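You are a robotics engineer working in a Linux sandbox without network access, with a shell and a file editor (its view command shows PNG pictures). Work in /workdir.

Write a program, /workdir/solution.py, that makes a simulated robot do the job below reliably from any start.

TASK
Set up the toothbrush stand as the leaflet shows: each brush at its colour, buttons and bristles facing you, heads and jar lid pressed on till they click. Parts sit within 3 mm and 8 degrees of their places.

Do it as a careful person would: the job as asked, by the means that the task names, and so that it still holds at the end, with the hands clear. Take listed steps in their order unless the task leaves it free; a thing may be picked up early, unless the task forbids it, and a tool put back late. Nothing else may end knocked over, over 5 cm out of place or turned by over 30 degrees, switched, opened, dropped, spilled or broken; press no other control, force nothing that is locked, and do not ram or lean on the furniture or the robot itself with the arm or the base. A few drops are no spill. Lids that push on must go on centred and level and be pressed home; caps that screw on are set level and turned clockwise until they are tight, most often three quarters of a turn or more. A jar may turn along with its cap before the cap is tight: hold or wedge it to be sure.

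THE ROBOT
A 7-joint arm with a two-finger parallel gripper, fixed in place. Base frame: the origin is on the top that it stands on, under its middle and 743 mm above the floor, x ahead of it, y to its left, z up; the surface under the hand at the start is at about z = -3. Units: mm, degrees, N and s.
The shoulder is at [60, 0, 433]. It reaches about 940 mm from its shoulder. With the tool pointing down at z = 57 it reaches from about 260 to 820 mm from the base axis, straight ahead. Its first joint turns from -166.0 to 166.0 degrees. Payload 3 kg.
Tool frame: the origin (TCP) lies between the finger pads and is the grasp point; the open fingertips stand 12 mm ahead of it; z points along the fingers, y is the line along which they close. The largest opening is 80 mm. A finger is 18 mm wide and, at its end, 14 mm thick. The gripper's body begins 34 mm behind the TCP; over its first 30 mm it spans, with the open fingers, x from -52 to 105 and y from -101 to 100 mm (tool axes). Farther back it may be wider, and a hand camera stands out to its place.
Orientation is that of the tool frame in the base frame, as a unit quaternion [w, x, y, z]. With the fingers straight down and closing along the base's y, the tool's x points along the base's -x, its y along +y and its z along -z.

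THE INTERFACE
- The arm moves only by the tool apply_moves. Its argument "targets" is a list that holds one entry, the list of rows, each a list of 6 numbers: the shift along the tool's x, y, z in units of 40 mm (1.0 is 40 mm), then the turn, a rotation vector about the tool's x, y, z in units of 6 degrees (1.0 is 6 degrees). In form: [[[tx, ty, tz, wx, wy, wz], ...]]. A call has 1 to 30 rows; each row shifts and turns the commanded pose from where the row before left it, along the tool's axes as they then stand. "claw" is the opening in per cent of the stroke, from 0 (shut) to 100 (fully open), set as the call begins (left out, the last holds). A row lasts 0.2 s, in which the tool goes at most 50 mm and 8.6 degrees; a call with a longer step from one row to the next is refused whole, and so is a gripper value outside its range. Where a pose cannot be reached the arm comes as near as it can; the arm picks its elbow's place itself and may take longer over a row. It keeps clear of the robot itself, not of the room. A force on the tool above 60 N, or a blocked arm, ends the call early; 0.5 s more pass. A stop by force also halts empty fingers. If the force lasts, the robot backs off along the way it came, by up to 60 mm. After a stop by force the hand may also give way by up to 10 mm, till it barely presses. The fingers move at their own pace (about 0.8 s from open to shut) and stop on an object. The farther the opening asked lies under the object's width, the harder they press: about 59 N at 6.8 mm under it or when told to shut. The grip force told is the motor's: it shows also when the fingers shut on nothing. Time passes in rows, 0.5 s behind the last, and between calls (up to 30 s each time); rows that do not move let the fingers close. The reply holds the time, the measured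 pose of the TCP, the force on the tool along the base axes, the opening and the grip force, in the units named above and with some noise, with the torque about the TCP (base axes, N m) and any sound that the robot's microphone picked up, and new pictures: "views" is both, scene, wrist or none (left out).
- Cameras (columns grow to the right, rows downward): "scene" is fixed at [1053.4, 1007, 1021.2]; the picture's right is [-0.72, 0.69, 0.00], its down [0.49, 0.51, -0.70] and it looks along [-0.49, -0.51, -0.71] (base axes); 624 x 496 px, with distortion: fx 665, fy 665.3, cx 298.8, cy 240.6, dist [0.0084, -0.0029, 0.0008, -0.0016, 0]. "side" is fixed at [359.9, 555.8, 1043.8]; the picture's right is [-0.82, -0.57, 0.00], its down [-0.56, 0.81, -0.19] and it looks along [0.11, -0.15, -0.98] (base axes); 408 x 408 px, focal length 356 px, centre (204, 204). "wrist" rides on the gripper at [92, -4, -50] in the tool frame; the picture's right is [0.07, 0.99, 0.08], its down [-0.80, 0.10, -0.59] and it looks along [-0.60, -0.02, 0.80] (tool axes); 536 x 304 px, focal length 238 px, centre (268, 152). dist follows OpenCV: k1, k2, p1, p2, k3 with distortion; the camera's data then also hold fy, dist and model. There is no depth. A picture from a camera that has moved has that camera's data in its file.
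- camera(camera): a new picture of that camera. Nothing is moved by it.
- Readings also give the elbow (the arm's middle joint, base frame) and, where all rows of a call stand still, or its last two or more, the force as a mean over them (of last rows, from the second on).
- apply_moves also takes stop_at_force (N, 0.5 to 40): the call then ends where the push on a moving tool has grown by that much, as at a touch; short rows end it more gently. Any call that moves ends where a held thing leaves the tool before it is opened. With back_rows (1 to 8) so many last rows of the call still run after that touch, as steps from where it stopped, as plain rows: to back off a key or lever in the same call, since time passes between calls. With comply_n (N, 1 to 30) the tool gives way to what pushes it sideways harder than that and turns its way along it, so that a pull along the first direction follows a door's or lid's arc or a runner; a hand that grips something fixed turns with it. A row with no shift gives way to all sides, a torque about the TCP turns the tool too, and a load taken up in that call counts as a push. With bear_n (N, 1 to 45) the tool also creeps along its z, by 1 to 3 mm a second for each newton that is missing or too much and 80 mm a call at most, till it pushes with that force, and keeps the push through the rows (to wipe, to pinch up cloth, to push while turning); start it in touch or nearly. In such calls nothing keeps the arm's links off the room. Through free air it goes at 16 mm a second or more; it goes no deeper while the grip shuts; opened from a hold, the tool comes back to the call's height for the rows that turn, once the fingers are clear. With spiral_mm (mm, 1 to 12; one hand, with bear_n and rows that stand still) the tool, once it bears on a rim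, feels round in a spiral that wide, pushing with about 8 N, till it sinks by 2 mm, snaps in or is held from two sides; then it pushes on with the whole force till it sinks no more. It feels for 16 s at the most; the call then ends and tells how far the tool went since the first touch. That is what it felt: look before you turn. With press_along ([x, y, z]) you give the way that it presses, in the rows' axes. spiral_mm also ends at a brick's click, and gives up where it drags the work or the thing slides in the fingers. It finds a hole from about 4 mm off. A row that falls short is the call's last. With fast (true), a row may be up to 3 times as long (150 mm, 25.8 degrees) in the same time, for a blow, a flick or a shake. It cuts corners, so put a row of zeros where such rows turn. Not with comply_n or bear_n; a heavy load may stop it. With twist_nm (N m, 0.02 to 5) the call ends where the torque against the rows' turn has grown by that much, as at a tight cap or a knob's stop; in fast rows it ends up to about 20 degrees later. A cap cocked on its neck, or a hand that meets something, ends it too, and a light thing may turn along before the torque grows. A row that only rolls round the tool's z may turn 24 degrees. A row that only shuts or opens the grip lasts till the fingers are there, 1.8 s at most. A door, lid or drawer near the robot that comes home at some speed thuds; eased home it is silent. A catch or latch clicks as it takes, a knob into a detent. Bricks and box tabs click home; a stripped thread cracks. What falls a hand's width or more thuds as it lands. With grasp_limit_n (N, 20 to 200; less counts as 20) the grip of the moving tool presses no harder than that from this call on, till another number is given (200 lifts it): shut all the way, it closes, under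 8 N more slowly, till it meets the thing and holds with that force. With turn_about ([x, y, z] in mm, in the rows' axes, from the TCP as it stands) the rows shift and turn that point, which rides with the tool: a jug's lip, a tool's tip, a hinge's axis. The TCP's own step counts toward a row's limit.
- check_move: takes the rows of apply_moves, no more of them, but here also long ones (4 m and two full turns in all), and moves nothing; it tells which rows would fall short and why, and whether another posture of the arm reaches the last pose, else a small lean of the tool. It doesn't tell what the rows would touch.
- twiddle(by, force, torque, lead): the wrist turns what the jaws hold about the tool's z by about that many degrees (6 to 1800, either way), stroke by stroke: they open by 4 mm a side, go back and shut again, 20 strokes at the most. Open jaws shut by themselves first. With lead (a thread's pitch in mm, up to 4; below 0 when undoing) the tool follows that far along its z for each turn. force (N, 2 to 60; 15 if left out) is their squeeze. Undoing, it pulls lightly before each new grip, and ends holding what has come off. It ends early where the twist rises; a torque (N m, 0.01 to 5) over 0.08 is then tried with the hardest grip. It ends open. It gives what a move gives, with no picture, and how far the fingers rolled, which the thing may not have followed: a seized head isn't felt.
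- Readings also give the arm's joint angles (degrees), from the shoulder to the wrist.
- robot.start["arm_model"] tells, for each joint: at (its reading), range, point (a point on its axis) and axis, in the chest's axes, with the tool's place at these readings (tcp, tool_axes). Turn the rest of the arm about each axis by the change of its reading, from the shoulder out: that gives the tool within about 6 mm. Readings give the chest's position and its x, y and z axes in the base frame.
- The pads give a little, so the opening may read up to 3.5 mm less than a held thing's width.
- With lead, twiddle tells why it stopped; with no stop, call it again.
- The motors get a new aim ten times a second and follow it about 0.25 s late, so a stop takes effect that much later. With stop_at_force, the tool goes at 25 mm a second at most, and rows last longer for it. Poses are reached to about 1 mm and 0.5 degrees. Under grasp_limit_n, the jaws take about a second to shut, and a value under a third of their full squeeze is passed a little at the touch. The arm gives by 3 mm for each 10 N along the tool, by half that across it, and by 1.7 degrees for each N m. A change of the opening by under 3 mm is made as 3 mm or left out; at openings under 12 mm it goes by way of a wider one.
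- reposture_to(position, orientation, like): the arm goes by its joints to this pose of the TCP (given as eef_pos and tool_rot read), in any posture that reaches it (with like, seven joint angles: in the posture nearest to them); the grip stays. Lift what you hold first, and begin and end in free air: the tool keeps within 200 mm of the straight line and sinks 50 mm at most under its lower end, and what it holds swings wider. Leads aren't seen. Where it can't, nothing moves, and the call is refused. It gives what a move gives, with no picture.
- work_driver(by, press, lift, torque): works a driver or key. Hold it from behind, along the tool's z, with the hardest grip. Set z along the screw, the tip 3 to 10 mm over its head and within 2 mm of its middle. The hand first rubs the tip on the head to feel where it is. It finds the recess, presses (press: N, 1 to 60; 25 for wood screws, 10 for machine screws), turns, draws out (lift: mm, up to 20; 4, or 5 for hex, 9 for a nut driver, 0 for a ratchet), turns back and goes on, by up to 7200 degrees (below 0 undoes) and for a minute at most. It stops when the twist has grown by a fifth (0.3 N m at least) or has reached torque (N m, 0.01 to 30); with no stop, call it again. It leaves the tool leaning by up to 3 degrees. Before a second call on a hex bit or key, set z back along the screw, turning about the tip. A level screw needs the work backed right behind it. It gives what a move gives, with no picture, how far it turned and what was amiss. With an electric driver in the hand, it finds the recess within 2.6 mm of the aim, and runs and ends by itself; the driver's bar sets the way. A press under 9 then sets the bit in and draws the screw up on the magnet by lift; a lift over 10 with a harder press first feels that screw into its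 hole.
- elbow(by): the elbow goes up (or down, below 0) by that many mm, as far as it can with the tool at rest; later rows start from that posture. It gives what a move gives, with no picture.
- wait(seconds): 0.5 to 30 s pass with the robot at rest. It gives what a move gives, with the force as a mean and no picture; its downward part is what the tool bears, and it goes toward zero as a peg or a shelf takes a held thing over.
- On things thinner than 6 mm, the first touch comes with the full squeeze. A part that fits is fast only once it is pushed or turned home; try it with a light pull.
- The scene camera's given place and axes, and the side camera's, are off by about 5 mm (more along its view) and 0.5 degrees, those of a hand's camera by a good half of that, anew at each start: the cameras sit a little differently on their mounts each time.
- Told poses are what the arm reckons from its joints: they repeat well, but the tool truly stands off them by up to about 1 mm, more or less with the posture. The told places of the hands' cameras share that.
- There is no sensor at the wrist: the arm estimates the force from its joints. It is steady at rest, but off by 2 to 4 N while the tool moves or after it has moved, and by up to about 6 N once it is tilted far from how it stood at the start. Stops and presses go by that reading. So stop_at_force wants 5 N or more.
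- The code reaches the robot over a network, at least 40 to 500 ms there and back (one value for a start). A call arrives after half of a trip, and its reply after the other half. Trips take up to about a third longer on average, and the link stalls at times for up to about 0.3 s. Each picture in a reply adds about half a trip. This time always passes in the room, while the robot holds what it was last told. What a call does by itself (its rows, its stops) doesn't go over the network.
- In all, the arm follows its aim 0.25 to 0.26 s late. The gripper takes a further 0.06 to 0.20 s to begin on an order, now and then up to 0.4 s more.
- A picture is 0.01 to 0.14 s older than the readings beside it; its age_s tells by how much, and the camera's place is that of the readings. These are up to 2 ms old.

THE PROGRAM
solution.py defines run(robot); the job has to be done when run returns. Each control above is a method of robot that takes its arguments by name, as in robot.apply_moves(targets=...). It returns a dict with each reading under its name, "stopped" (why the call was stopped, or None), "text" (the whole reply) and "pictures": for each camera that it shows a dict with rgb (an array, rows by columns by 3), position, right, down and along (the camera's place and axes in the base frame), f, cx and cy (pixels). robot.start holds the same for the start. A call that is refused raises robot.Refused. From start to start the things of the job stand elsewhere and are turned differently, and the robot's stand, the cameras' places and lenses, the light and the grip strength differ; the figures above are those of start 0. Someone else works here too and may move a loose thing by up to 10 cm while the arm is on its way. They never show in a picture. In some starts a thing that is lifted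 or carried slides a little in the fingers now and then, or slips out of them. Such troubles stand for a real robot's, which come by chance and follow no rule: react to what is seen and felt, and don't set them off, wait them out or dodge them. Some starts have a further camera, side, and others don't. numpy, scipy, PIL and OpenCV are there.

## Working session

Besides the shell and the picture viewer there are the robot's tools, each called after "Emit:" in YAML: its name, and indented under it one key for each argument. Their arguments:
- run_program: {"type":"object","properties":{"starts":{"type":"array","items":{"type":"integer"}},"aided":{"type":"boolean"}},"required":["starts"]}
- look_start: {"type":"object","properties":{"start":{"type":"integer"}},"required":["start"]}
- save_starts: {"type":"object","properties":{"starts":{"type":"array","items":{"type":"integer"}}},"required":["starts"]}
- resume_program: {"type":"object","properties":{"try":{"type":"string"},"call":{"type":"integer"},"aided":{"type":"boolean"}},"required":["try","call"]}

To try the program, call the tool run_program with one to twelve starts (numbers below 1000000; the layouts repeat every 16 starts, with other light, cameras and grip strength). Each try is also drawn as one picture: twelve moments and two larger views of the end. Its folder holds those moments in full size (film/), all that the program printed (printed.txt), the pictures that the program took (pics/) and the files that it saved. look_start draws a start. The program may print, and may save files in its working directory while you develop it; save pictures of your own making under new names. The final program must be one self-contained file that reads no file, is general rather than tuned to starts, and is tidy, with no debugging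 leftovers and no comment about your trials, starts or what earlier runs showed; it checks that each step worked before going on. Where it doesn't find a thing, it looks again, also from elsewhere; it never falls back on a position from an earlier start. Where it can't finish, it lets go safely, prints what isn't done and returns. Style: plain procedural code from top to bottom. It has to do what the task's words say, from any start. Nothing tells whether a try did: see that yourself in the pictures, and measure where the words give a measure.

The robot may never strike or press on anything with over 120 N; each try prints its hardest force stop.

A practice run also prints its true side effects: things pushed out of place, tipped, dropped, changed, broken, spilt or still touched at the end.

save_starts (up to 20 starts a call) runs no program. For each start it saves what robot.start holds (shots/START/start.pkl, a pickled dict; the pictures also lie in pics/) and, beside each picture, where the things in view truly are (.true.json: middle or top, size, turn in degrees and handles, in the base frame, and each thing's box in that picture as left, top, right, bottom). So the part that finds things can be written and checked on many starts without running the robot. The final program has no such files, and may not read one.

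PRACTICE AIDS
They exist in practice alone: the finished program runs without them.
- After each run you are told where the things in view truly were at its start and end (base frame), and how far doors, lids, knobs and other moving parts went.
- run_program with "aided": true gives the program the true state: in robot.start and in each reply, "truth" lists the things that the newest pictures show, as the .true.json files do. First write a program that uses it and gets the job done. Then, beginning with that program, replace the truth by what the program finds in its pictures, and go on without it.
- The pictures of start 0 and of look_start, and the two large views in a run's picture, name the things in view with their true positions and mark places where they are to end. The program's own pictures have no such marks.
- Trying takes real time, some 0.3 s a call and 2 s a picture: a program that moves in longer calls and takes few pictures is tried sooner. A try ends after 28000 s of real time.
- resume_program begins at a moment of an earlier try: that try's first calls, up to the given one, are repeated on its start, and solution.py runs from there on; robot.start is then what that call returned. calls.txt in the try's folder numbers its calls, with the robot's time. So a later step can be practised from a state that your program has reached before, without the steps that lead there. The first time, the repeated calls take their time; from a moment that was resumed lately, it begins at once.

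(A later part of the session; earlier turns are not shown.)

```bash
cd /workdir && cat src/30_vision* src/35_find*
```

```text
# ---------------------------------------------------------------- pictures

def new_view(job, picture, on_hand):
    told = np.eye(4)
    told[:3] = np.column_stack([picture[key] for key in ("right", "down", "along", "position")])
    return {"rgb": np.ascontiguousarray(picture["rgb"], np.uint8), "told": told, "on_hand": on_hand,
            "pose": told @ job["camera_error"] if on_hand else told, "tool": job["tool"], "gap": job["gap"],
            "focal": np.array([picture["f"], picture.get("fy", picture["f"])]),
            "centre": np.array([picture["cx"], picture["cy"]]) - 0.5}


def snap(job, camera="wrist"):
    """A picture with the arm at rest."""
    reply = stand_still(job, views=camera)
    return new_view(job, reply["pictures"][camera], camera == "wrist")


def project(view, points):
    local = (points - view["pose"][:3, 3]) @ view["pose"][:3, :3]
    return local[..., :2] / np.maximum(local[..., 2:], 1e-3) * view["focal"] + view["centre"]


def rays_of(view, pixels):
    """Directions of pixels in the camera's own frame."""
    return unit(np.insert((pixels - view["centre"]) / view["focal"], 2, 1, axis=-1))


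def pick_out(image, pixels, smooth=cv2.INTER_LINEAR):
    """An image's values at pixels of any array shape; zero outside it."""
    flat = np.clip(pixels, -9, 9999).reshape(-1, 2).astype(np.float32)
    padded = np.pad(flat, ((0, 1024 - len(flat) % 1024), (0, 0))).reshape(-1, 1024, 2)
    values = cv2.remap(image, padded, None, smooth)
    return values.reshape(-1, *image.shape[2:])[:len(flat)].reshape(pixels.shape[:-1] + image.shape[2:])


def open_pixels(view):
    """1 where the picture shows the room, 0 at its border and where the fingers are."""
    if "open" not in view:
        view["open"] = np.pad(np.ones(np.subtract(view["rgb"].shape[:2], 6), np.float32), 3)
        for piece in finger_shapes(view["gap"]) if view["on_hand"] else ():
            corners = np.vstack([loop_of(piece, z, 50)[0] for z in piece["levels"][:, 0]])
            hull = cv2.convexHull(project(view, carry(view["tool"], corners)).round().astype(np.int32))
            cv2.fillConvexPoly(view["open"], hull, 0)
            cv2.polylines(view["open"], [hull], True, 0, 7)
    return view["open"]


def view_pose(job, target, side, slant, distance, roll):
    """The tool pose from which the hand camera sees a point clear of the fingers, rolled about the line of sight."""
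    sight = job["mount"][:3, :3] @ unit(np.array([0, -0.12, 1]))
    tool = tool_frame((0, 0, 0), side, np.degrees(np.arccos(sight[2])) - slant) @ small_move(np.r_[0, 0, 0, roll * sight])
    return shifted(tool, target - carry(tool, job["mount"][:3, 3] + distance * sight))


def table_grid(middle, reach, z, spacing):
    steps = np.arange(-reach, reach + 0.1, spacing)
    return np.stack(np.meshgrid(middle[0] + steps, middle[1] + steps, z), -1)[:, :, 0]


# ---------------------------------------------------------------- calibrating the hand camera

def matched_features(views):
    """Features that two pictures share: the pictures' numbers and the two directions of sight."""
    sift = cv2.SIFT_create(contrastThreshold=0.015, enable_precise_upscale=True)
    for view in views:
        if "features" not in view:
            mask = cv2.erode(open_pixels(view), np.ones((15, 15))).astype(np.uint8)
            spots, looks = sift.detectAndCompute(cv2.cvtColor(view["rgb"], cv2.COLOR_RGB2GRAY), mask)
            view["features"] = rays_of(view, np.reshape([spot.pt for spot in spots], (-1, 2))), looks
    pairs, rays = [], []
    for (i, (rays_i, looks_i)), (j, (rays_j, looks_j)) in combinations(enumerate(v["features"] for v in views), 2):
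        if min(len(rays_i), len(rays_j)) > 2:
            for best, second in cv2.BFMatcher().knnMatch(looks_i, looks_j, k=2):
                if best.distance < 0.75 * second.distance:
                    pairs.append((i, j))
                    rays.append((rays_i[best.queryIdx], rays_j[best.trainIdx]))
    return np.reshape(pairs, (-1, 2)).astype(int), np.reshape(rays, (-1, 2, 3))


def crossings(cameras, pairs, rays):
    """For pairs of sight lines: the angle by which they miss each other, where they meet, and how steeply."""
    a, b = (np.einsum("nij,nj->ni", cameras[pairs[:, k], :3, :3], rays[:, k]) for k in (0, 1))
    origin = cameras[pairs[:, 0], :3, 3]
    base = cameras[pairs[:, 1], :3, 3] - origin
    normal = np.cross(a, b)
    miss = (normal * base).sum(1) / np.sqrt((np.cross(a, base) ** 2 + np.cross(b, base) ** 2).sum(1) + 1e-9)
    along = (np.cross(base, b) * normal).sum(1) / ((normal ** 2).sum(1) + 1e-9)
    return miss, origin + along[:, None] * a, np.linalg.norm(normal, axis=1) * np.sign(along)


def fingertip_edges(views, mount):
    """Where the edges of the open fingers' black tips are in the pictures: points, pixels and normals."""
    grey = np.log(np.mean([view["rgb"] for view in views], axis=(0, 3), dtype=np.float32) + 5)
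    camera = dict(views[0], pose=mount)
    steps, found = np.arange(-9, 9.01, 0.1), []
    for side, (point, outward) in product((-1, 1), FINGERTIP_EDGES):
        point, outward = np.multiply(point, (1, side, 1)), np.multiply(outward, (1, side, 1))
        edge = project(camera, point + np.outer(np.linspace(-3, 3, 9), np.cross(outward, (1, 0, 0))))
        normal = unit(edge[-1] - edge[0])[::-1] * (1, -1)
        normal *= np.sign(normal @ (project(camera, point + outward) - edge[4]))
        profile = pick_out(grey, edge[:, None] + np.outer(steps, normal), cv2.INTER_CUBIC).mean(axis=0)
        rise = profile[10:] - profile[:-10]
        if rise.max() > 0.12:
            found.append((point, edge[4] + steps[5 + rise.argmax()] * normal, normal))
    return found


def calibrate(job, views):
    """Finds how the hand camera truly sits and corrects the views. Gives the features' places."""
    pairs, rays = matched_features(views)
    told = np.array([view["told"] for view in views])
    focal = views[0]["focal"][0]
    likely = np.tile([0.4, 0.4, 0.4, 0.06, 0.06, 0.06], (len(views) + 1, 1))
    likely[0] = 3, 3, 4, 0.4, 0.4, 0.4

    def cameras(errors):
        mount, *arm = (small_move(e) for e in errors.reshape(-1, 6) * likely[:len(errors) // 6])
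        return told @ mount @ (np.array(arm) if arm else np.eye(4))

    def mount(errors):
        return job["mount"] @ small_move(errors[:6] * likely[0])

    def misfit(errors, used, noise, tips):
        miss = crossings(cameras(errors), pairs[used], rays[used])[0] * focal / noise
        camera = dict(views[0], pose=mount(errors))
        beside = [(project(camera, point) - pixel) @ normal for point, pixel, normal in tips]
        return np.r_[np.sign(miss) * np.sqrt(np.log1p(miss ** 2)), 6 * np.arcsinh(beside), errors]

    errors, tips = np.zeros(6), []
    for limit, noise, size in ((8, 1.5, 6), (3, 0.5, 6), (1.5, 0.3, likely.size)):
        used = np.abs(crossings(cameras(errors), pairs, rays)[0]) * focal < limit
        errors = np.pad(errors, (0, size - len(errors)))
        errors = least_squares(misfit, errors, args=(used, noise, tips), max_nfev=20).x
        tips = fingertip_edges(views, mount(errors))
    job["camera_error"] = small_move(errors[:6] * likely[0])
    for view, pose in zip(views, cameras(errors)):
        view["pose"] = pose
        view.pop("open", None)
    miss, places, steepness = crossings(cameras(errors), pairs, rays)
    return places[(np.abs(miss) * focal < 0.7) & (steepness > 0.15)]


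# ---------------------------------------------------------------- measuring by outlines

def hidden(things, points, eye):
    """Which points lie behind one of the things."""
    behind = np.zeros(len(points), bool)
    for thing in things:
        to_local = inverse(thing["pose"])
        start = carry(to_local, points)
        way = carry(to_local, eye) - start
        length, way = np.linalg.norm(way, axis=1), unit(way) + 1e-9
        walls = np.stack([(thing["low"] - start) / way, (thing["high"] - start) / way])
        enter, leave = np.maximum(walls.min(0).max(1), 0.6), np.minimum(walls.max(0).min(1), length)
        through = np.flatnonzero((enter < leave) & ~behind)
        if len(through):
            depth = enter[through, None] + np.outer((leave - enter)[through], np.linspace(0, 1, 28) ** 1.5)
            samples = start[through, None] + depth[..., None] * way[through, None]
            behind[through] = distance_to(thing["shape"], samples).min(axis=1) < -0.25
    return behind


def others(job, *things):
    """The things with known places, apart from these."""
    names = [thing["name"] for thing in things]
    return [t for name, t in job["things"].items() if name not in names and t["pose"] is not None]


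def nearest_edges(view, pixels, normals, reach):
    """How far along each normal the most likely edge lies, and how clear it is (0 to 1)."""
    steps = np.arange(-reach - 1, reach + 1.01, 0.25)
    across = pixels[:, None] + normals[:, None] * steps[:, None]
    along = (normals[:, ::-1] * (0.8, -0.8))[:, None]
    image = view["rgb"].astype(np.float32)
    profile = sum(pick_out(image, across + k * along, cv2.INTER_CUBIC) for k in (-1, 0, 1)) / 3
    slope = np.linalg.norm(profile[:, 4:] - profile[:, :-4], axis=2)
    before, here, after = slope[:, :-2], slope[:, 1:-1], slope[:, 2:]
    peak = here * ((here > before) & (here >= after))
    offset = steps[3:-3] + 0.125 * (before - after) / np.minimum(before - 2 * here + after, -1e-6) * (peak > 0)
    best = np.arange(len(pixels)), (np.minimum(peak, 50) * np.exp(-1.4 * (offset / reach) ** 2)).argmax(axis=1)
    return offset[best], np.clip((peak[best] - 5) / 20, 0, 1)


def fit_outline(job, thing, pose, views, slack, axes=None, reaches=(3, 2, 1.5, 1, 1)):
    """Moves a pose till the thing's outline lies on the pictures' edges.

    `slack` is the likely error of the pose along and about `axes`, then of the size in per cent.
    Gives the pose, the share of the outline that met an edge, and the size factor.
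    """
    axes = frame(pose[:3, 3]) if axes is None else axes
    slack = np.maximum(np.pad(np.array(slack, float), (0, 7 - len(slack))), 1e-3)
    change, support = np.zeros(7), 0.0

    def moved(by):
        return axes @ small_move(by) @ inverse(axes) @ pose

    def drawn(view, points, by):
        return project(view, carry(moved(by), points * (1 + by[6] / 100)))

    for number, reach in enumerate(reaches):
        if number % 2 == 0:
            outlines = [(view, *visible_outline(job, thing, moved(change), view)) for view in views]
            outlines = [outline for outline in outlines if len(outline[1]) > 5]
            if not outlines:
                return pose, 0.0, 1.0
        effects, offsets, weights = [], [], []
        for view, points, directions in outlines:
            pixels = drawn(view, points, change)
            normals = unit(drawn(view, points + 0.1 * directions, change) - pixels)[:, ::-1] * (1, -1)
            offset, weight = nearest_edges(view, pixels, normals, reach)
            effects.append(np.column_stack([((drawn(view, points, change + nudge) - pixels) * normals).sum(1) * 100
                                            for nudge in np.eye(7) / 100]))
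            offsets.append(offset)
            weights.append(weight)
        effect, offset, weight = np.vstack(effects), np.concatenate(offsets), np.concatenate(weights)
        step = np.zeros(7)
        for _ in range(6):
            trust = weight / (1 + ((offset - effect @ step) / (0.35 * reach)) ** 2)
            step = np.linalg.solve(effect.T @ (effect * trust[:, None]) + np.diag(slack ** -2),
                                   effect.T @ (trust * offset) - change / slack ** 2)
        change += step
        support = np.mean(np.minimum(3 * weight, 1) * (np.abs(offset - effect @ step) < 0.7))
    return moved(change), support, 1 + change[6] / 100


def best_fit(job, thing, pose, views, slack, axes=None):
    """Fits an outline to near edges and, if that is poor, to farther ones. Gives the pose and its support."""
    fits = []
    for first in ((), (6, 4), (12, 9, 6, 4)):
        fits.append(fit_outline(job, thing, pose, views, slack, axes, first + (3, 2, 1.5, 1, 1))[:2])
        if fits[-1][1] > SURE:
            break
    return max(fits, key=lambda fit: fit[1] + 0.04 * (fit is fits[0]))


def visible_outline(job, thing, pose, view):
    """The part of a thing's outline that a picture can show, in the thing's own frame."""
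    eye = view["pose"][:3, 3]
    pixel = np.linalg.norm(carry(pose, thing["middle"]) - eye) / view["focal"][0]
    points, directions = outline_of(thing["shape"], carry(inverse(pose), eye), max(1.0, 2 * pixel))
    placed = carry(pose, points)
    shown = pick_out(open_pixels(view), project(view, placed)) > 0.99
    shown[shown] = ~hidden(others(job, thing) + [dict(thing, pose=pose)], placed[shown], eye)
    return points[shown], directions[shown]


# ---------------------------------------------------------------- finding by colour and shape

# Each paint's hue, saturation and brightness against the stand's grey, as (none, full, full, none).
PAINTS = {
    "red": ((-22, -12, 17, 25), (0.42, 0.58, 1, 2), (0.08, 0.2, 9, 10)),
    "yellow": ((30, 38, 58, 68), (0.52, 0.74, 1, 2), (0.1, 0.25, 9, 10)),
    "green": ((68, 85, 145, 160), (0.2, 0.36, 1, 2), (0.08, 0.2, 9, 10)),
    "blue": ((200, 210, 240, 255), (0.26, 0.42, 1, 2), (0.08, 0.2, 9, 10)),
    "teal": ((145, 160, 195, 205), (0.3, 0.48, 1, 2), (0.04, 0.1, 9, 10)),
    "pink": ((-52, -38, -4, 5), (0.2, 0.3, 0.56, 0.68), (0.15, 0.3, 9, 10)),
    "orange": ((8, 15, 31, 38), (0.46, 0.62, 1, 2), (0.25, 0.55, 9, 10)),
    "bamboo": ((14, 24, 46, 56), (0.18, 0.3, 0.58, 0.7), (0.2, 0.45, 9, 10)),
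    "white": ((-99, -98, 398, 399), (-2, -1, 0.15, 0.28), (0.4, 0.85, 9, 10)),
}
# For each kind: the height and radius of its clearest patch of colour, and the turn after which it looks the same.
LOOKS = {"rail": (15, 20, 360), "handle": (95, 11, 0), "head": (14, 5, 360), "cup": (50, 24, 0),
         "tube": (55, 12, 180), "timer": (65, 11, 0), "jar": (32, 20, 0), "lid": (13, 19, 0)}


def paint_map(job, view, paint):
    """How well each pixel matches a paint, from 0 to 1."""
    if paint not in view:
        grey = job["grey"]["wrist" if view["on_hand"] else "scene"]
        hue, saturation, brightness = cv2.split(cv2.cvtColor(np.float32(view["rgb"] / grey), cv2.COLOR_RGB2HSV))
        values = (hue + 70) % 360 - 70, saturation, brightness
        view[paint] = np.float32(np.prod([np.interp(v, limits, (0, 1, 1, 0))
                                          for v, limits in zip(values, PAINTS[paint])], axis=0))
    return view[paint]


def stand_grey(job, views):
    """The colour of the stand's plate, which shows a camera's colour cast."""
    points = np.array([(x, y, PLATE_TOP) for x in range(-90, 91, 6) for y in range(10, 61, 10)]) * job["size"]
    points = carry(job["things"]["stand"]["pose"], points)
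    colours = np.vstack([pick_out(view["rgb"], project(view, points)) for view in views])
    return np.median(colours[colours.min(axis=1) > 0], axis=0)


def free_pixels(view, things, part=None, place=None):
    """The open pixels of a picture, less those that these things cover.

    Given a part and its place, a thing of another colour covers it only with what is in front of that place.
    """
    free, eye = open_pixels(view).copy(), view["pose"][:3, 3]
    for thing in things:
        points = carry(thing["pose"], thing["cloud"])
        points = points[(points - eye) @ view["pose"][:3, 2] > 20]
        if part and (thing["colour"] != part["colour"] or thing["name"] == part["base"]):
            points = points[((points - place) @ unit(eye - place) > 0) & (points[:, 2] > place[2] - 25)]
        if len(points) and thing["name"] != "robot":
            hull = cv2.convexHull(project(view, points).round().astype(np.int32))
            cv2.fillConvexPoly(free, hull, 0)
            cv2.polylines(free, [hull], True, 0, 3)
    return free


def paint_judge(job, part, views, near):
    """A function that rates poses near a place: the part's colours must fill its outline and end there."""
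    layers = []
    for view in views:
        if pick_out(open_pixels(view), project(view, near + np.array(list(product((-20, 20), repeat=3))))).any():
            free = free_pixels(view, others(job, part, job["things"]["stand"]), part, near)
            layers.append((view, np.dstack([free * paint_map(job, view, paint) for paint in (part["colour"], "white")] + [free])))
    points, normals, paints = part["samples"]
    own, white = paints == "own", paints == "white"

    def rate(poses):
        poses = np.array(poses)
        placed, turned = carry_all(poses, points), normals @ poses[:, :3, :3].transpose(0, 2, 1)
        sums = np.zeros((4, len(poses)))
        for view, layer in layers:
            to_eye = view["pose"][:3, 3] - placed
            pixel = np.linalg.norm(view["pose"][:3, 3] - near) / view["focal"][0]
            facing = (unit(to_eye) * turned).sum(axis=2)
            inner = pick_out(layer, project(view, placed)) * np.maximum(facing, 0)[..., None]
            outer = pick_out(layer, project(view, placed + (2 + 1.5 * pixel) * turned)[:, own])
            outer *= np.maximum(0.35 - np.abs(facing[:, own]), 0)[..., None]
            sums += np.array([np.where(white, inner[..., 1], inner[..., 0]).sum(1), inner[..., 2].sum(1),
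                              outer[..., 0].sum(1), outer[..., 2].sum(1)]) / max(pixel, 1)
        return sums[0] / (sums[1] + 0.02 * len(points)) - 0.6 * sums[2] / (sums[3] + 0.1)

    return rate


def climb(rate, pose, spread, axes):
    """The best-rated pose near this one, by a shrinking random search along and about `axes`."""
    dice, best = np.random.default_rng(0), np.zeros(6)
    for shrink in (1, 0.6, 0.35, 0.2):
        steps = np.vstack([best, best + shrink * dice.normal(size=(70, 6)) * spread])
        poses = [axes @ small_move(step) @ inverse(axes) @ pose for step in steps]
        rates = rate(poses)
        best = steps[rates.argmax()]
    return poses[rates.argmax()]


def edge_field(views, grid, known=()):
    """The edges that the pictures agree on in a level plane, as doubled directions."""
    field, seen = 0, 0
    for view in views:
        pixels = project(view, grid)
        flat = cv2.GaussianBlur(np.log(pick_out(view["rgb"], pixels) + np.float32(20)), None, 0.7)
        shown = cv2.erode(pick_out(free_pixels(view, known), pixels), np.ones((5, 5)))
        doubled = ((cv2.Sobel(flat, -1, 1, 0) + 1j * cv2.Sobel(flat, -1, 0, 1)) ** 2).sum(axis=2)
        field, seen = field + shown * doubled / (np.abs(doubled) + 0.1), seen + shown
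    field /= seen + 0.15 * len(views)
    return cv2.GaussianBlur(np.dstack([field.real, field.imag]).astype(np.float32), None, 1.0)


def match_from_above(views, shape, middle, reach, floor, known=()):
    """The upright pose at which a flat shape's top edges match the pictures best, and how well."""
    spacing, top = 2.5, shape[0]["levels"][-1, 0]
    grid = table_grid(middle, reach + 165, floor + top, spacing)
    field = edge_field(views, grid, known)
    points, outward = (np.vstack(column) for column in zip(*(loop_of(piece, top, spacing) for piece in shape)))
    half = int(np.linalg.norm(points[:, :2], axis=1).max() / spacing) + 2
    best = (-1.0, None)
    for yaw in range(0, 360, 3) if shape[0]["levels"][0, 2] else (0,):
        pattern = np.zeros((2 * half + 1, 2 * half + 1, 2), np.float32)
        column, row = (carry(frame(yaw=yaw), points)[:, :2] / spacing + half).round().astype(int).T
        doubled = 2 * np.radians(bearing(outward) + yaw)
        np.add.at(pattern, (row, column), np.column_stack([np.cos(doubled), np.sin(doubled)]) / len(points))
        _, match, _, (column, row) = cv2.minMaxLoc(cv2.matchTemplate(field, pattern, cv2.TM_CCORR))
        if match > best[0]:
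            best = match, frame((*grid[row + half, column + half, :2], floor), yaw)
    return best[1], best[0]


def colour_patches(job, part, views, middle, reach, heights):
    """Places at some heights where the pictures agree on a patch of the part's colour, the clearest first."""
    spacing = 3.0
    grid = np.array([table_grid(middle, reach, z, spacing) for z in heights])
    known = [thing for thing in others(job, part) if thing["kind"] != "stand" or part["colour"] == "white"]
    total = 0
    for view in views:
        free = free_pixels(view, known)
        total = total + pick_out(np.dstack([free * paint_map(job, view, part["colour"]), free]), project(view, grid))
    blur = 0.6 * LOOKS[part["kind"]][1] / spacing
    standing_out = np.array([cv2.GaussianBlur(share, None, blur) - 0.8 * cv2.GaussianBlur(share, None, 3 * blur)
                             for share in total[..., 0] / (total[..., 1] + 0.1 * len(views))])
    peaks = (standing_out == maximum_filter(standing_out, 7)) & (standing_out > 0.04)
    return grid[peaks][np.argsort(-standing_out[peaks])[:5]]


def top_pieces(part):
    return [piece for piece in part["shape"] if piece["levels"][-1, 0] > part["high"][2] - 1]


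def standing_guesses(job, part, views, middle, reach):
    """Groups of likely poses of a part that stands on a board or the table, and how rough they are."""
    height, _, period = LOOKS[part["kind"]]
    height *= job["size"]
    for floor in (job["table"] + BOARD_TOP * job["size"], job["table"]):
        if part["kind"] in ("rail", "lid", "cup", "jar"):
            pose = match_from_above(views, top_pieces(part), middle, reach, floor, others(job, part))[0]
            for yaw in (0, 180) if period else (0,):
                yield [pose @ frame(yaw=yaw)], None
        if part["kind"] not in ("rail", "lid"):
            for patch in colour_patches(job, part, views, middle, reach, [floor + height]):
                yield [frame(patch - (0, 0, height), yaw) for yaw in range(0, period or 1, 15)], (3, 3, 0, 0, 0, 8)


def fallen_guesses(job, part, views, middle, reach):
    """Groups of likely poses of a part that may lie or lean on anything, and how rough they are."""
    period = LOOKS[part["kind"]][2]
    if part["kind"] not in ("rail", "lid"):
        levels = np.percentile(part["samples"][0][:, 2], (12, 50, 88))
        patches = colour_patches(job, part, views, middle, reach, job["table"] + np.array([5, 13, 21, 29, 38, 50, 65]))
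        for tilts, patch in product(((78, 90, 102), (0, 20, 40, 60)), patches[:4]):
            ways = product(range(0, 360, 10), tilts, levels, range(0, period or 1, 90))
            yield [frame(patch, heading, tilt) @ frame((0, 0, -z), yaw) for heading, tilt, z, yaw in ways], (6, 6, 4, 5, 5, 6)
    if part["kind"] in ("rail", "lid", "cup", "jar"):
        for height in (10, 0, 5, 16, 22, 28):
            known = others(job, part, job["things"]["stand"] if height > 12 else part)
            yield [match_from_above(views, top_pieces(part), middle, reach, job["table"] + height, known)[0]], None


def ways_round(part, pose, flips):
    """The poses in which a part fills about the same room: spun, and if wanted end over end."""
    spins = {"rail": (0, 180), "head": range(0, 360, 45), "tube": range(0, 180, 45)}.get(part["kind"], (0,))
    levels = part["samples"][0][:, 2]
    ends = [pose, pose @ frame((0, 0, levels.min() + levels.max()), roll=180)]
    return [end @ frame(yaw=spin) for end in ends[:1 + (flips and part["kind"] not in ("rail", "lid"))] for spin in spins]


def measure(job, part, views, poses, spread, slack, expected=False):
    """Refines the best of some poses by colour, then by outline. Gives its trust (0 to 1) and the pose.

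    Where the part is expected, its colour counts for less, as it may be in the hand's shadow.
    """
    rate = paint_judge(job, part, views, carry_all(np.array(poses), part["middle"][None]).mean(axis=(0, 1)))
    rates = rate(poses)
    pose = poses[rates.argmax()]
    if rates.max() < 0.05 and not expected:
        return 0.0, pose
    if spread:
        pose = climb(rate, pose, spread, frame(carry(pose, part["middle"])))
    pose, support = best_fit(job, part, pose, views, slack, frame(carry(pose, part["middle"])))
    clear = 0.22 if part["colour"] == "white" else 0.35
    return support * np.interp(rate([pose])[0], (0, clear, 1), (0.65 * expected, 0.88, 1.1)), pose


def most_trusted(found):
    return max(found, key=lambda entry: entry[0])


def resting(job, part, trust, pose):
    """Lowers the trust in a pose that hangs in the air or is sunk into a board."""
    heights = above_floor(job, carry(pose, part["cloud"]))
    gap = room_round(part["shape"], pose, obstacles(job, [part]), heights.min())
    lowest = heights[np.argsort(carry(pose, part["cloud"])[:, 2])[:30]]
    return trust * np.interp(gap, (2.5, 6), (1, 0.75)) * np.interp(np.median(lowest), (-6, -3), (0.8, 1)), pose


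def search(job, part, views, middle, reach, fallen=False):
    """The most trusted pose of a part within `reach` of a place: its trust and the pose."""
    slack = (3, 3, 3, 4, 4, 6) if fallen else (3, 3, 1, 0, 0, 6)
    best = (0.0, None)
    for poses, spread in (fallen_guesses if fallen else standing_guesses)(job, part, views, middle, reach):
        found = [measure(job, part, views, poses, spread, slack)]
        if fallen and found[0][0] > max(0.3, best[0] - 0.15):
            found = [measure(job, part, views, [pose], None, slack) for pose in ways_round(part, found[0][1], True)]
        best = most_trusted([best] + [resting(job, part, *entry) for entry in found])
        if best[0] > SURE + 0.1 * fallen:
            break
    return best


def guess_button(job, handle, views):
    """Turns a handle's pose till its pale button is where the pictures show it, or else where they could not look."""
    angles = np.arange(-180, 180)
    outward = np.insert(heading(angles - 90), 2, 0, axis=1)
    local = (13.6 * outward + np.outer(np.arange(48, 82, 3), (0, 0, 1))[:, None]) * job["size"]
    points, outward = carry(handle["pose"], local), outward @ handle["pose"][:3, :3].T
    votes, weights = np.zeros(360), np.zeros(360)
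    for view in views:
        eye, pixels = view["pose"][:3, 3], project(view, points)
        to_eye = unit(eye - points)
        across = to_eye - (to_eye @ handle["pose"][:3, 2])[..., None] * handle["pose"][:3, 2]
        weight = np.maximum((unit(across) * outward).sum(axis=2) - 0.5, 0) * pick_out(open_pixels(view), pixels)
        weight *= ~hidden(others(job, handle), points.reshape(-1, 3), eye).reshape(weight.shape)
        weight *= np.maximum(np.linalg.norm(across, axis=2) - 0.25, 0) * 250 / np.linalg.norm(eye - points[0, 0])
        if (weight > 0).mean() > 0.1:
            colours = pick_out(view["rgb"], pixels) / job["grey"]["wrist"]
            saturation = 1 - colours.min(axis=2) / (colours.max(axis=2) + 0.01)
            paleness = np.interp(saturation / np.percentile(saturation[weight > 0], 75), (0.5, 0.9), (1, -1))
            votes += (weight * paleness).mean(axis=0)
            weights += weight.mean(axis=0)
    apart = np.abs(wrap(angles[:, None] - angles))
    nearness = np.clip((24 - apart) / 8, 0, 1) + 0.04 * np.maximum(1 - apart / 120, 0)
    handle["pose"] = handle["pose"] @ frame(yaw=angles[(nearness @ (votes / (weights + 0.004))).argmax()])


def fit_button(job, handle, view):
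    """Turns a handle's pose till its pale button's sides are where the picture shows them. Tells whether it is seen well."""
    lines = np.array([[(x, -13.5, z) for z in range(46, 86, 2)] for x in (-3.8, 3.8, -5.2, 5.2)]) * job["size"]
    poses = [handle["pose"] @ frame(yaw=yaw) for yaw in np.arange(-20, 20.1, 0.25)]
    pixels = np.array([project(view, carry(pose, lines)) for pose in poses])
    paleness = pick_out(np.float32(view["rgb"].min(axis=2)), pixels, cv2.INTER_CUBIC)
    inside, outside = paleness[:, :2], paleness[:, 2:]
    best = (inside - outside).sum(axis=(1, 2)).argmax()
    both_sides = (inside[best] > 1.1 * outside[best] + 4).all(axis=0)
    aside = abs(wrap(bearing(carry(inverse(poses[best]), view["pose"][:3, 3])) + 90))
    if both_sides.mean() < 0.55 or aside > 50 or best in (0, len(poses) - 1):
        return False
    handle["pose"] = poses[best]
    return aside < 35
```

```bash
cd /workdir && cat src/40_survey*
```

```text
# ---------------------------------------------------------------- the survey

def new_job(robot):
    job = {"robot": robot, "clicks": 0, "held": None, "waiting": None, "grip": None, "table": 0.0, "size": 1.0,
           "camera_error": np.eye(4), "parts": [], "holes": {},
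           "floor": np.full(table_grid((0, 0), MAP_REACH, 0, MAP_CELL).shape[:2], LEAFLET_HEIGHT + 40, np.float32),
           "things": {"robot": new_thing("robot", ROBOT_MOUNT, np.eye(4), spacing=14)}}
    note(job, robot.start)
    job["first_tool"] = job["tool"]
    job["shoulder"] = np.add(robot.start["chest position"], robot.start["arm_model"]["point"][0])
    job["mount"] = inverse(job["tool"]) @ new_view(job, robot.start["pictures"]["wrist"], True)["told"]
    job["hand"] = new_thing("hand", hand_shape(job["mount"][:3, 3]), spacing=11)
    return job


def new_parts(job):
    """The loose parts in the leaflet's order, each with the name of what it goes on."""
    listed = [("rail", "white", "stand")] + [("handle", colour, "rail") for colour in BRUSH_COLOURS]
    listed += [("head", colour, colour + " handle") for colour in BRUSH_COLOURS]
    listed += [("cup", "teal", "stand"), ("tube", "pink", "stand"), ("timer", "orange", "stand"),
               ("jar", "white", "stand"), ("lid", "bamboo", "jar")]
    parts = []
    for kind, colour, base in listed:
        name = f"{colour} {kind}" if colour in BRUSH_COLOURS else kind
        part = new_thing(name, resized(SHAPES[kind], job["size"]), None, kind, colour)
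        points, normals, paints = surface_of(part["shape"], 2.0)
        chosen = np.random.default_rng(0).permutation(np.flatnonzero([p in ("own", "inside", "white") for p in paints]))[:260]
        part.update(base=base, samples=(points[chosen], normals[chosen], paints[chosen]), placed=False, tries=0,
                    tried=[], last_place=None)
        job["things"][name] = part
        parts.append(part)
    return parts


def outward_at(job, place):
    return bearing(place - job["shoulder"])


def look_at(job, target, side, slant, distance):
    """A picture of a point, from as near the wished bearing, slant and distance as the arm can get."""
    changes = product(range(-170, 181, 10), (0, 12, -12, 24), (0, 50, 110), (0, 25, -25, 50, -50))
    changes = sorted(changes, key=lambda change: np.abs(change) @ (1, 1.5, 0.4, 0.35))
    cloud = obstacles(job)
    for first in range(0, len(changes), 120):
        tools = np.array([view_pose(job, target, side + a, slant + b, distance + c, d) for a, b, c, d in changes[first:first + 120]])
        angles, spare = postures(job, tools)
        height = np.minimum(above_floor(job, carry_all(tools, job["hand"]["cloud"])).min(axis=1), tools[:, 2, 3] - job["table"] - 160)
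        for tool in tools[(spare > 7) & (arm_room(job, angles, cloud) > 15) & (height > TRAVEL_ROOM)]:
            if room_round(finger_shapes(80) + job["hand"]["shape"], tool, cloud) >= TRAVEL_ROOM:
                travel(job, tool, 80)
                return snap(job)
    raise Trouble("no pose for a picture is in reach")


def spot_leaflet(job, places):
    """The leaflet as a slab through the features that lie in one steep plane above the table."""
    heights = places[:, 2] - job["table"]
    places = places[(heights > 25) & (heights < LEAFLET_HEIGHT)]
    best = places[:0]
    for a, b, c in np.random.default_rng(0).choice(places, (600, 3)) if len(places) else ():
        normal = unit(np.cross(b - a, c - a))
        inside = places[np.abs((places - a) @ normal) < 5]
        if 0.3 < abs(normal[2]) < 0.7 and len(inside) > len(best):
            best = inside
    if len(best) < 15:
        return None
    middle = best.mean(axis=0)
    back = np.linalg.svd(best - middle, full_matrices=False)[2][2]
    back *= -np.sign(back[2])
    pose = frame(middle, bearing(back) - 90, 0, np.degrees(np.arcsin(back[2])))
    left, right = np.percentile(carry(inverse(pose), best)[:, 0], (2, 98))
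    half_width = max(LEAFLET_WIDTH - 10 - (right - left) / 2, LEAFLET_WIDTH / 2)
    pose = pose @ frame(((left + right) / 2, 0, (job["table"] - middle[2]) / pose[2, 2]))
    return new_thing("leaflet", [block(0, LEAFLET_HEIGHT / pose[2, 2], half_width, 2)], pose, spacing=10)


def survey_stand(job):
    """Finds the stand, the table's height, the parts' size and the leaflet, from above all that may be there."""
    scene = new_view(job, job["robot"].start["pictures"]["scene"], False)
    eye, along = scene["pose"][:3, 3], scene["pose"][:3, 2]
    middle = eye - along * eye[2] / along[2]
    pose, match = match_from_above([scene], SHAPES["stand"], middle, 350, 0)
    views = []
    for turn in (0, 30, -30):
        target = pose[:3, 3] if match > 0.35 else middle
        for side, slant in ((100, 13), (170, -7), (240, 3), (305, 18), (365, 6)):
            views.append(look_at(job, target, outward_at(job, target) + side + turn, slant, 420))
        places = calibrate(job, views)
        pose, match = match_from_above(views, SHAPES["stand"], target, 350, 0)
        stand = new_thing("stand", SHAPES["stand"])
        pose, support, job["size"] = fit_outline(job, stand, pose, views, (5, 5, 8, 0, 0, 3, 4),
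                                                 reaches=(5, 4, 3, 3, 2, 2, 1.5, 1))
        job["table"] = pose[2, 3]
        leaflet = spot_leaflet(job, places)
        if support > 0.4 and leaflet:
            job["things"]["stand"] = new_thing("stand", resized(SHAPES["stand"], job["size"]), pose, "stand")
            job["things"]["leaflet"], job["floor"][:] = leaflet, job["table"] + BOARD_TOP
            return views
    raise Trouble("the stand and its leaflet were not found")


def search_all(job, parts, views, middle, reach):
    """Looks for standing parts, the large ones first. Gives those that were not found."""
    parts = sorted(parts, key=lambda part: -np.prod(part["high"] - part["low"]))
    trusts = {}
    for part in parts:
        part["pose"] = None
    for part in parts + parts:
        if trusts.get(part["name"], 0) < SURE:
            trusts[part["name"]], part["pose"] = search(job, part, views, middle, reach)
    return [part for part in parts if trusts[part["name"]] < FOUND]


def map_table(job, views):
    """Maps the floor under the parts with the boards and their collars, the table's edge, and the bare level spots."""
    grid = table_grid((0, 0), MAP_REACH, job["table"] + BOARD_TOP / 2, MAP_CELL)
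    shown = np.array([pick_out(free_pixels(view, others(job)), project(view, grid)) > 0.99 for view in views])
    colours = np.sort(np.where(shown[..., None], [pick_out(view["rgb"], project(view, grid)) for view in views], 255), axis=0)
    colours = np.log(np.take_along_axis(colours, shown.sum(axis=0)[None, ..., None] // 2, axis=0)[0] + 5.0)

    def round_about(things, radius):
        under = np.zeros(grid.shape[:2], np.uint8)
        for thing in things:
            under[cells(carry(thing["pose"], thing["cloud"]))] = 1
        return cv2.dilate(under, disc(radius)) > 0

    def unlikeness(sample):
        change = colours - np.median(colours[sample & shown.any(axis=0)], axis=0)
        return np.maximum(np.ptp(change, axis=2) / 0.22, np.abs(change.mean(axis=2)) / 0.6)

    def same_surface(sample, limit):
        alike = np.uint8((unlikeness(sample) < limit) & shown.any(axis=0))
        regions = cv2.connectedComponents(cv2.morphologyEx(alike, cv2.MORPH_OPEN, disc(5)), connectivity=4)[1]
        counts = np.bincount(regions[sample & (regions > 0)])
        return np.isin(regions, np.flatnonzero(counts > 0.06 * counts.sum()))

    wood = round_about([job["things"]["stand"]], 30)
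    bare = same_surface(wood, 1)
    job["floor"][:] = job["table"]
    for brushes in (True, False):
        parts = [part for part in job["parts"] if part["pose"] is not None and (part["colour"] in BRUSH_COLOURS) == brushes
                 and part["pose"][2, 3] > job["table"] + BOARD_TOP / 2]
        if parts:
            felt = same_surface(round_about(parts, 20), np.minimum(0.6 * unlikeness(wood), 1))
            felt = felt & round_about(parts, 170) | round_about(parts, 0)
            middle, (width, length), angle = cv2.minAreaRect(cv2.findNonZero(np.uint8(felt)))
            corners = cv2.boxPoints((middle, (width + 3, length + 3), angle)).round().astype(np.int32)
            cv2.fillConvexPoly(job["floor"], corners, job["table"] + BOARD_TOP * job["size"])
    bare |= job["floor"] > job["table"] + 1
    top = cv2.fillConvexPoly(np.uint8(bare), cv2.convexHull(cv2.findNonZero(np.uint8(bare))), 1)
    job["inland"] = cv2.distanceTransform(top, cv2.DIST_L2, 5) * MAP_CELL
    pegs = round_about([part for part in others(job) if part["kind"] == "head"], 40)
    level = cv2.morphologyEx(job["floor"], cv2.MORPH_GRADIENT, disc(32)) < 1
    good = (level & ~pegs & (cv2.erode(np.uint8(bare), disc(32)) > 0) & (job["inland"] > 55))[::6, ::6]
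    job["spots"] = np.dstack([grid[..., :2], job["floor"]])[::6, ::6][good]


def survey(job):
    """Finds the stand and all the parts, calibrates the hand camera on the way, and maps the table."""
    views = survey_stand(job)
    stand, scene = job["things"]["stand"], snap(job, "scene")
    middle = stand["pose"][:3, 3]
    job["grey"] = {"wrist": stand_grey(job, views), "scene": stand_grey(job, [scene])}
    parts = new_parts(job)
    search_all(job, parts, views + [scene], middle, TABLE_REACH)
    for brushes in (True, False):
        places = [carry(part["pose"], part["middle"]) for part in parts
                  if part["pose"] is not None and (part["colour"] in BRUSH_COLOURS) == brushes]
        for side, slant in ((295, 20), (210, 15), (110, 20)) if places else ():
            target = np.median(places, axis=0)
            views.append(look_at(job, target, outward_at(job, target) + side, slant, 300))
        for side, slant in ((130, 3), (230, 23)) if brushes else ():
            views.append(look_at(job, middle, outward_at(job, middle) + side, slant, 270))
    calibrate(job, views)
    pose, _, factor = fit_outline(job, stand, stand["pose"], views, (2, 2, 3, 0, 0, 1, 2))
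    job["size"], job["table"] = job["size"] * factor, pose[2, 3]
    job["things"]["stand"] = new_thing("stand", resized(SHAPES["stand"], job["size"]), pose, "stand")
    job["parts"] = new_parts(job)
    for part in search_all(job, job["parts"], views, middle, TABLE_REACH):
        part["pose"], part["last_place"] = None, middle if part["pose"] is None else part["pose"][:3, 3]
    map_table(job, views)
    for part in job["parts"]:
        if part["kind"] == "handle" and part["pose"] is not None:
            guess_button(job, part, views)
            name = part["colour"] + " collar"
            job["things"][name] = new_thing(name, resized(COLLAR, job["size"]), part["pose"])


# ---------------------------------------------------------------- keeping track

def standing(part):
    return tilt_of(part["pose"]) < STANDING_TILT


def middle_of(thing):
    return carry(thing["pose"], thing["middle"])


def seat_of(job, part):
    """The pose in which a part belongs."""
    if part["kind"] == "handle":
        at = job["holes"][part["colour"]], HOLE_Y, 0
    elif part["kind"] in RINGS:
        at = RINGS[part["kind"]][0], RING_Y, PLATE_TOP
    else:
        at = {"rail": (0, PIN_Y, PLATE_TOP), "head": (0, 0, HANDLE_TOP), "lid": (0, 0, JAR_TOP - LID_PLUG)}[part["kind"]]
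    place = carry(job["things"][part["base"]]["pose"], np.multiply(at, job["size"]))
    return frame(place, yaw_of(job["things"]["stand"]["pose"]))


def free_turns(part):
    """The turns about its own axis after which a part sits just as well."""
    return {"rail": (0,), "handle": (0,), "head": (0,), "tube": (0, 180)}.get(part["kind"], ANY_SIDE)


def at_seat(job, part, pose):
    """Whether a pose is the part's seat. The seats fit closely, so a part is either in or well out."""
    miss = inverse(seat_of(job, part)) @ pose
    return np.hypot(*miss[:2, 3]) < 9 and abs(miss[2, 3]) < 6 and tilt_of(miss) < 7


def in_plain_sight(job, thing, view):
    points = carry(thing["pose"], thing["cloud"][::len(thing["cloud"]) // 60])
    shown = pick_out(open_pixels(view), project(view, points)) > 0
    return np.mean(shown & ~hidden(others(job, thing), points, view["pose"][:3, 3])) > 0.6


def measure_again(job, part, views):
    """A part's trust and pose near where it was. It takes two pictures to tell height and tilt, three for its way round."""
    free = 0.1 if len(views) < 2 else 0.3 if tilt_of(part["pose"]) < 2 and len(views) < 3 else 2
    slack = 2, 2, free, free, free, 4 * (LOOKS[part["kind"]][2] > 0 or not standing(part))
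    poses = ways_round(part, part["pose"], False) if len(views) > 2 and not part["placed"] else [part["pose"]]
    return most_trusted(measure(job, part, views, [pose], None, slack, True) for pose in poses)


def move_stand(job, pose):
    """Notes a new pose of the stand, and so of all that is fitted on it."""
    stand = job["things"]["stand"]
    for thing in [part for part in job["parts"] if part["placed"]] + [stand]:
        thing["pose"] = pose @ inverse(stand["pose"]) @ thing["pose"]


def take_stock(job, place):
    """Looks at a place from three sides, and notes how the things there stand or lie now."""
    views = [look_at(job, place, outward_at(job, place) + side, slant, 320) for side, slant in ((300, 32), (190, 15), (70, 32))]
    stand = job["things"]["stand"]
    if np.linalg.norm(stand["pose"][:3, 3] - place) < 150:
        starts = stand["pose"], match_from_above(views, stand["shape"], place, 200, job["table"])[0]
        move_stand(job, most_trusted(best_fit(job, stand, pose, views, (3, 3, 0, 0, 0, 2))[::-1] for pose in starts)[1])
    doubtful = []
    for part in sorted(job["parts"], key=lambda part: -np.prod(part["high"] - part["low"])):
        if part["pose"] is None:
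            doubtful.append((part, (0.0, None)))
        elif sum(in_plain_sight(job, part, view) for view in views) > 1 and np.linalg.norm(middle_of(part) - place) < 260:
            part["last_place"], found = middle_of(part), measure_again(job, part, views)
            if found[0] > SURE and not part["placed"]:
                part["pose"] = found[1]
            elif not (found[0] > STILL_THERE and part["placed"] and at_seat(job, part, found[1])):
                doubtful.append((part, found))
                part["pose"] = part["pose"] if part["placed"] else None
    for part, found in doubtful:
        trust, pose = most_trusted([found, search(job, part, views, place, 280)])
        if job["things"][part["base"]].get("placed", True):
            seats = [raised(seat, height) for seat in ways_round(part, seat_of(job, part), False) for height in (0, 6, 12)]
            trust, pose = most_trusted([(trust, pose), measure(job, part, views, seats, None, (3, 3, 3, 3, 3, 6))])
        if trust < SURE or part["kind"] in ("cup", "jar", "lid", "rail"):
            trust, pose = most_trusted([(trust + 0.04, pose), search(job, part, views, place, 280, True)])
        if trust > SURE and not at_seat(job, part, pose) if part["placed"] else trust > FOUND:
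            part["pose"] = pose if part["kind"] != "timer" else max(ways_round(part, pose, True), key=lambda way: way[2, 2])
            if part["kind"] == "handle":
                guess_button(job, part, views)
    for part in job["parts"]:
        if part["placed"] and not (job["things"][part["base"]].get("placed", True) and at_seat(job, part, part["pose"])):
            part["placed"] = False
            if part["kind"] in CLICKING:    # what has clicked on is not pulled off again
                part["tries"] = MOST_TRIES


def find_again(job, part):
    """Looks for a lost part: first round its last place, then wherever its colour shows on the table."""
    take_stock(job, part["last_place"])
    if part["pose"] is None:
        stand = job["things"]["stand"]["pose"]
        places = [carry(frame(stand[:3, 3], yaw_of(job["things"]["leaflet"]["pose"])), (x, 0, 0)) for x in (-330, 0, 330)]
        views = [look_at(job, place, outward_at(job, place) + side, 10, 480) for place in places for side in (100, 280)]
        views.append(snap(job, "scene"))
        for place in colour_patches(job, part, views, stand[:3, 3], TABLE_REACH, [job["table"] + 15]):
            if part["pose"] is None and np.linalg.norm(place - job["shoulder"]) < 980:
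                take_stock(job, place)
    if part["pose"] is None:
        raise Trouble(f"the {part['name']} was not found")
```

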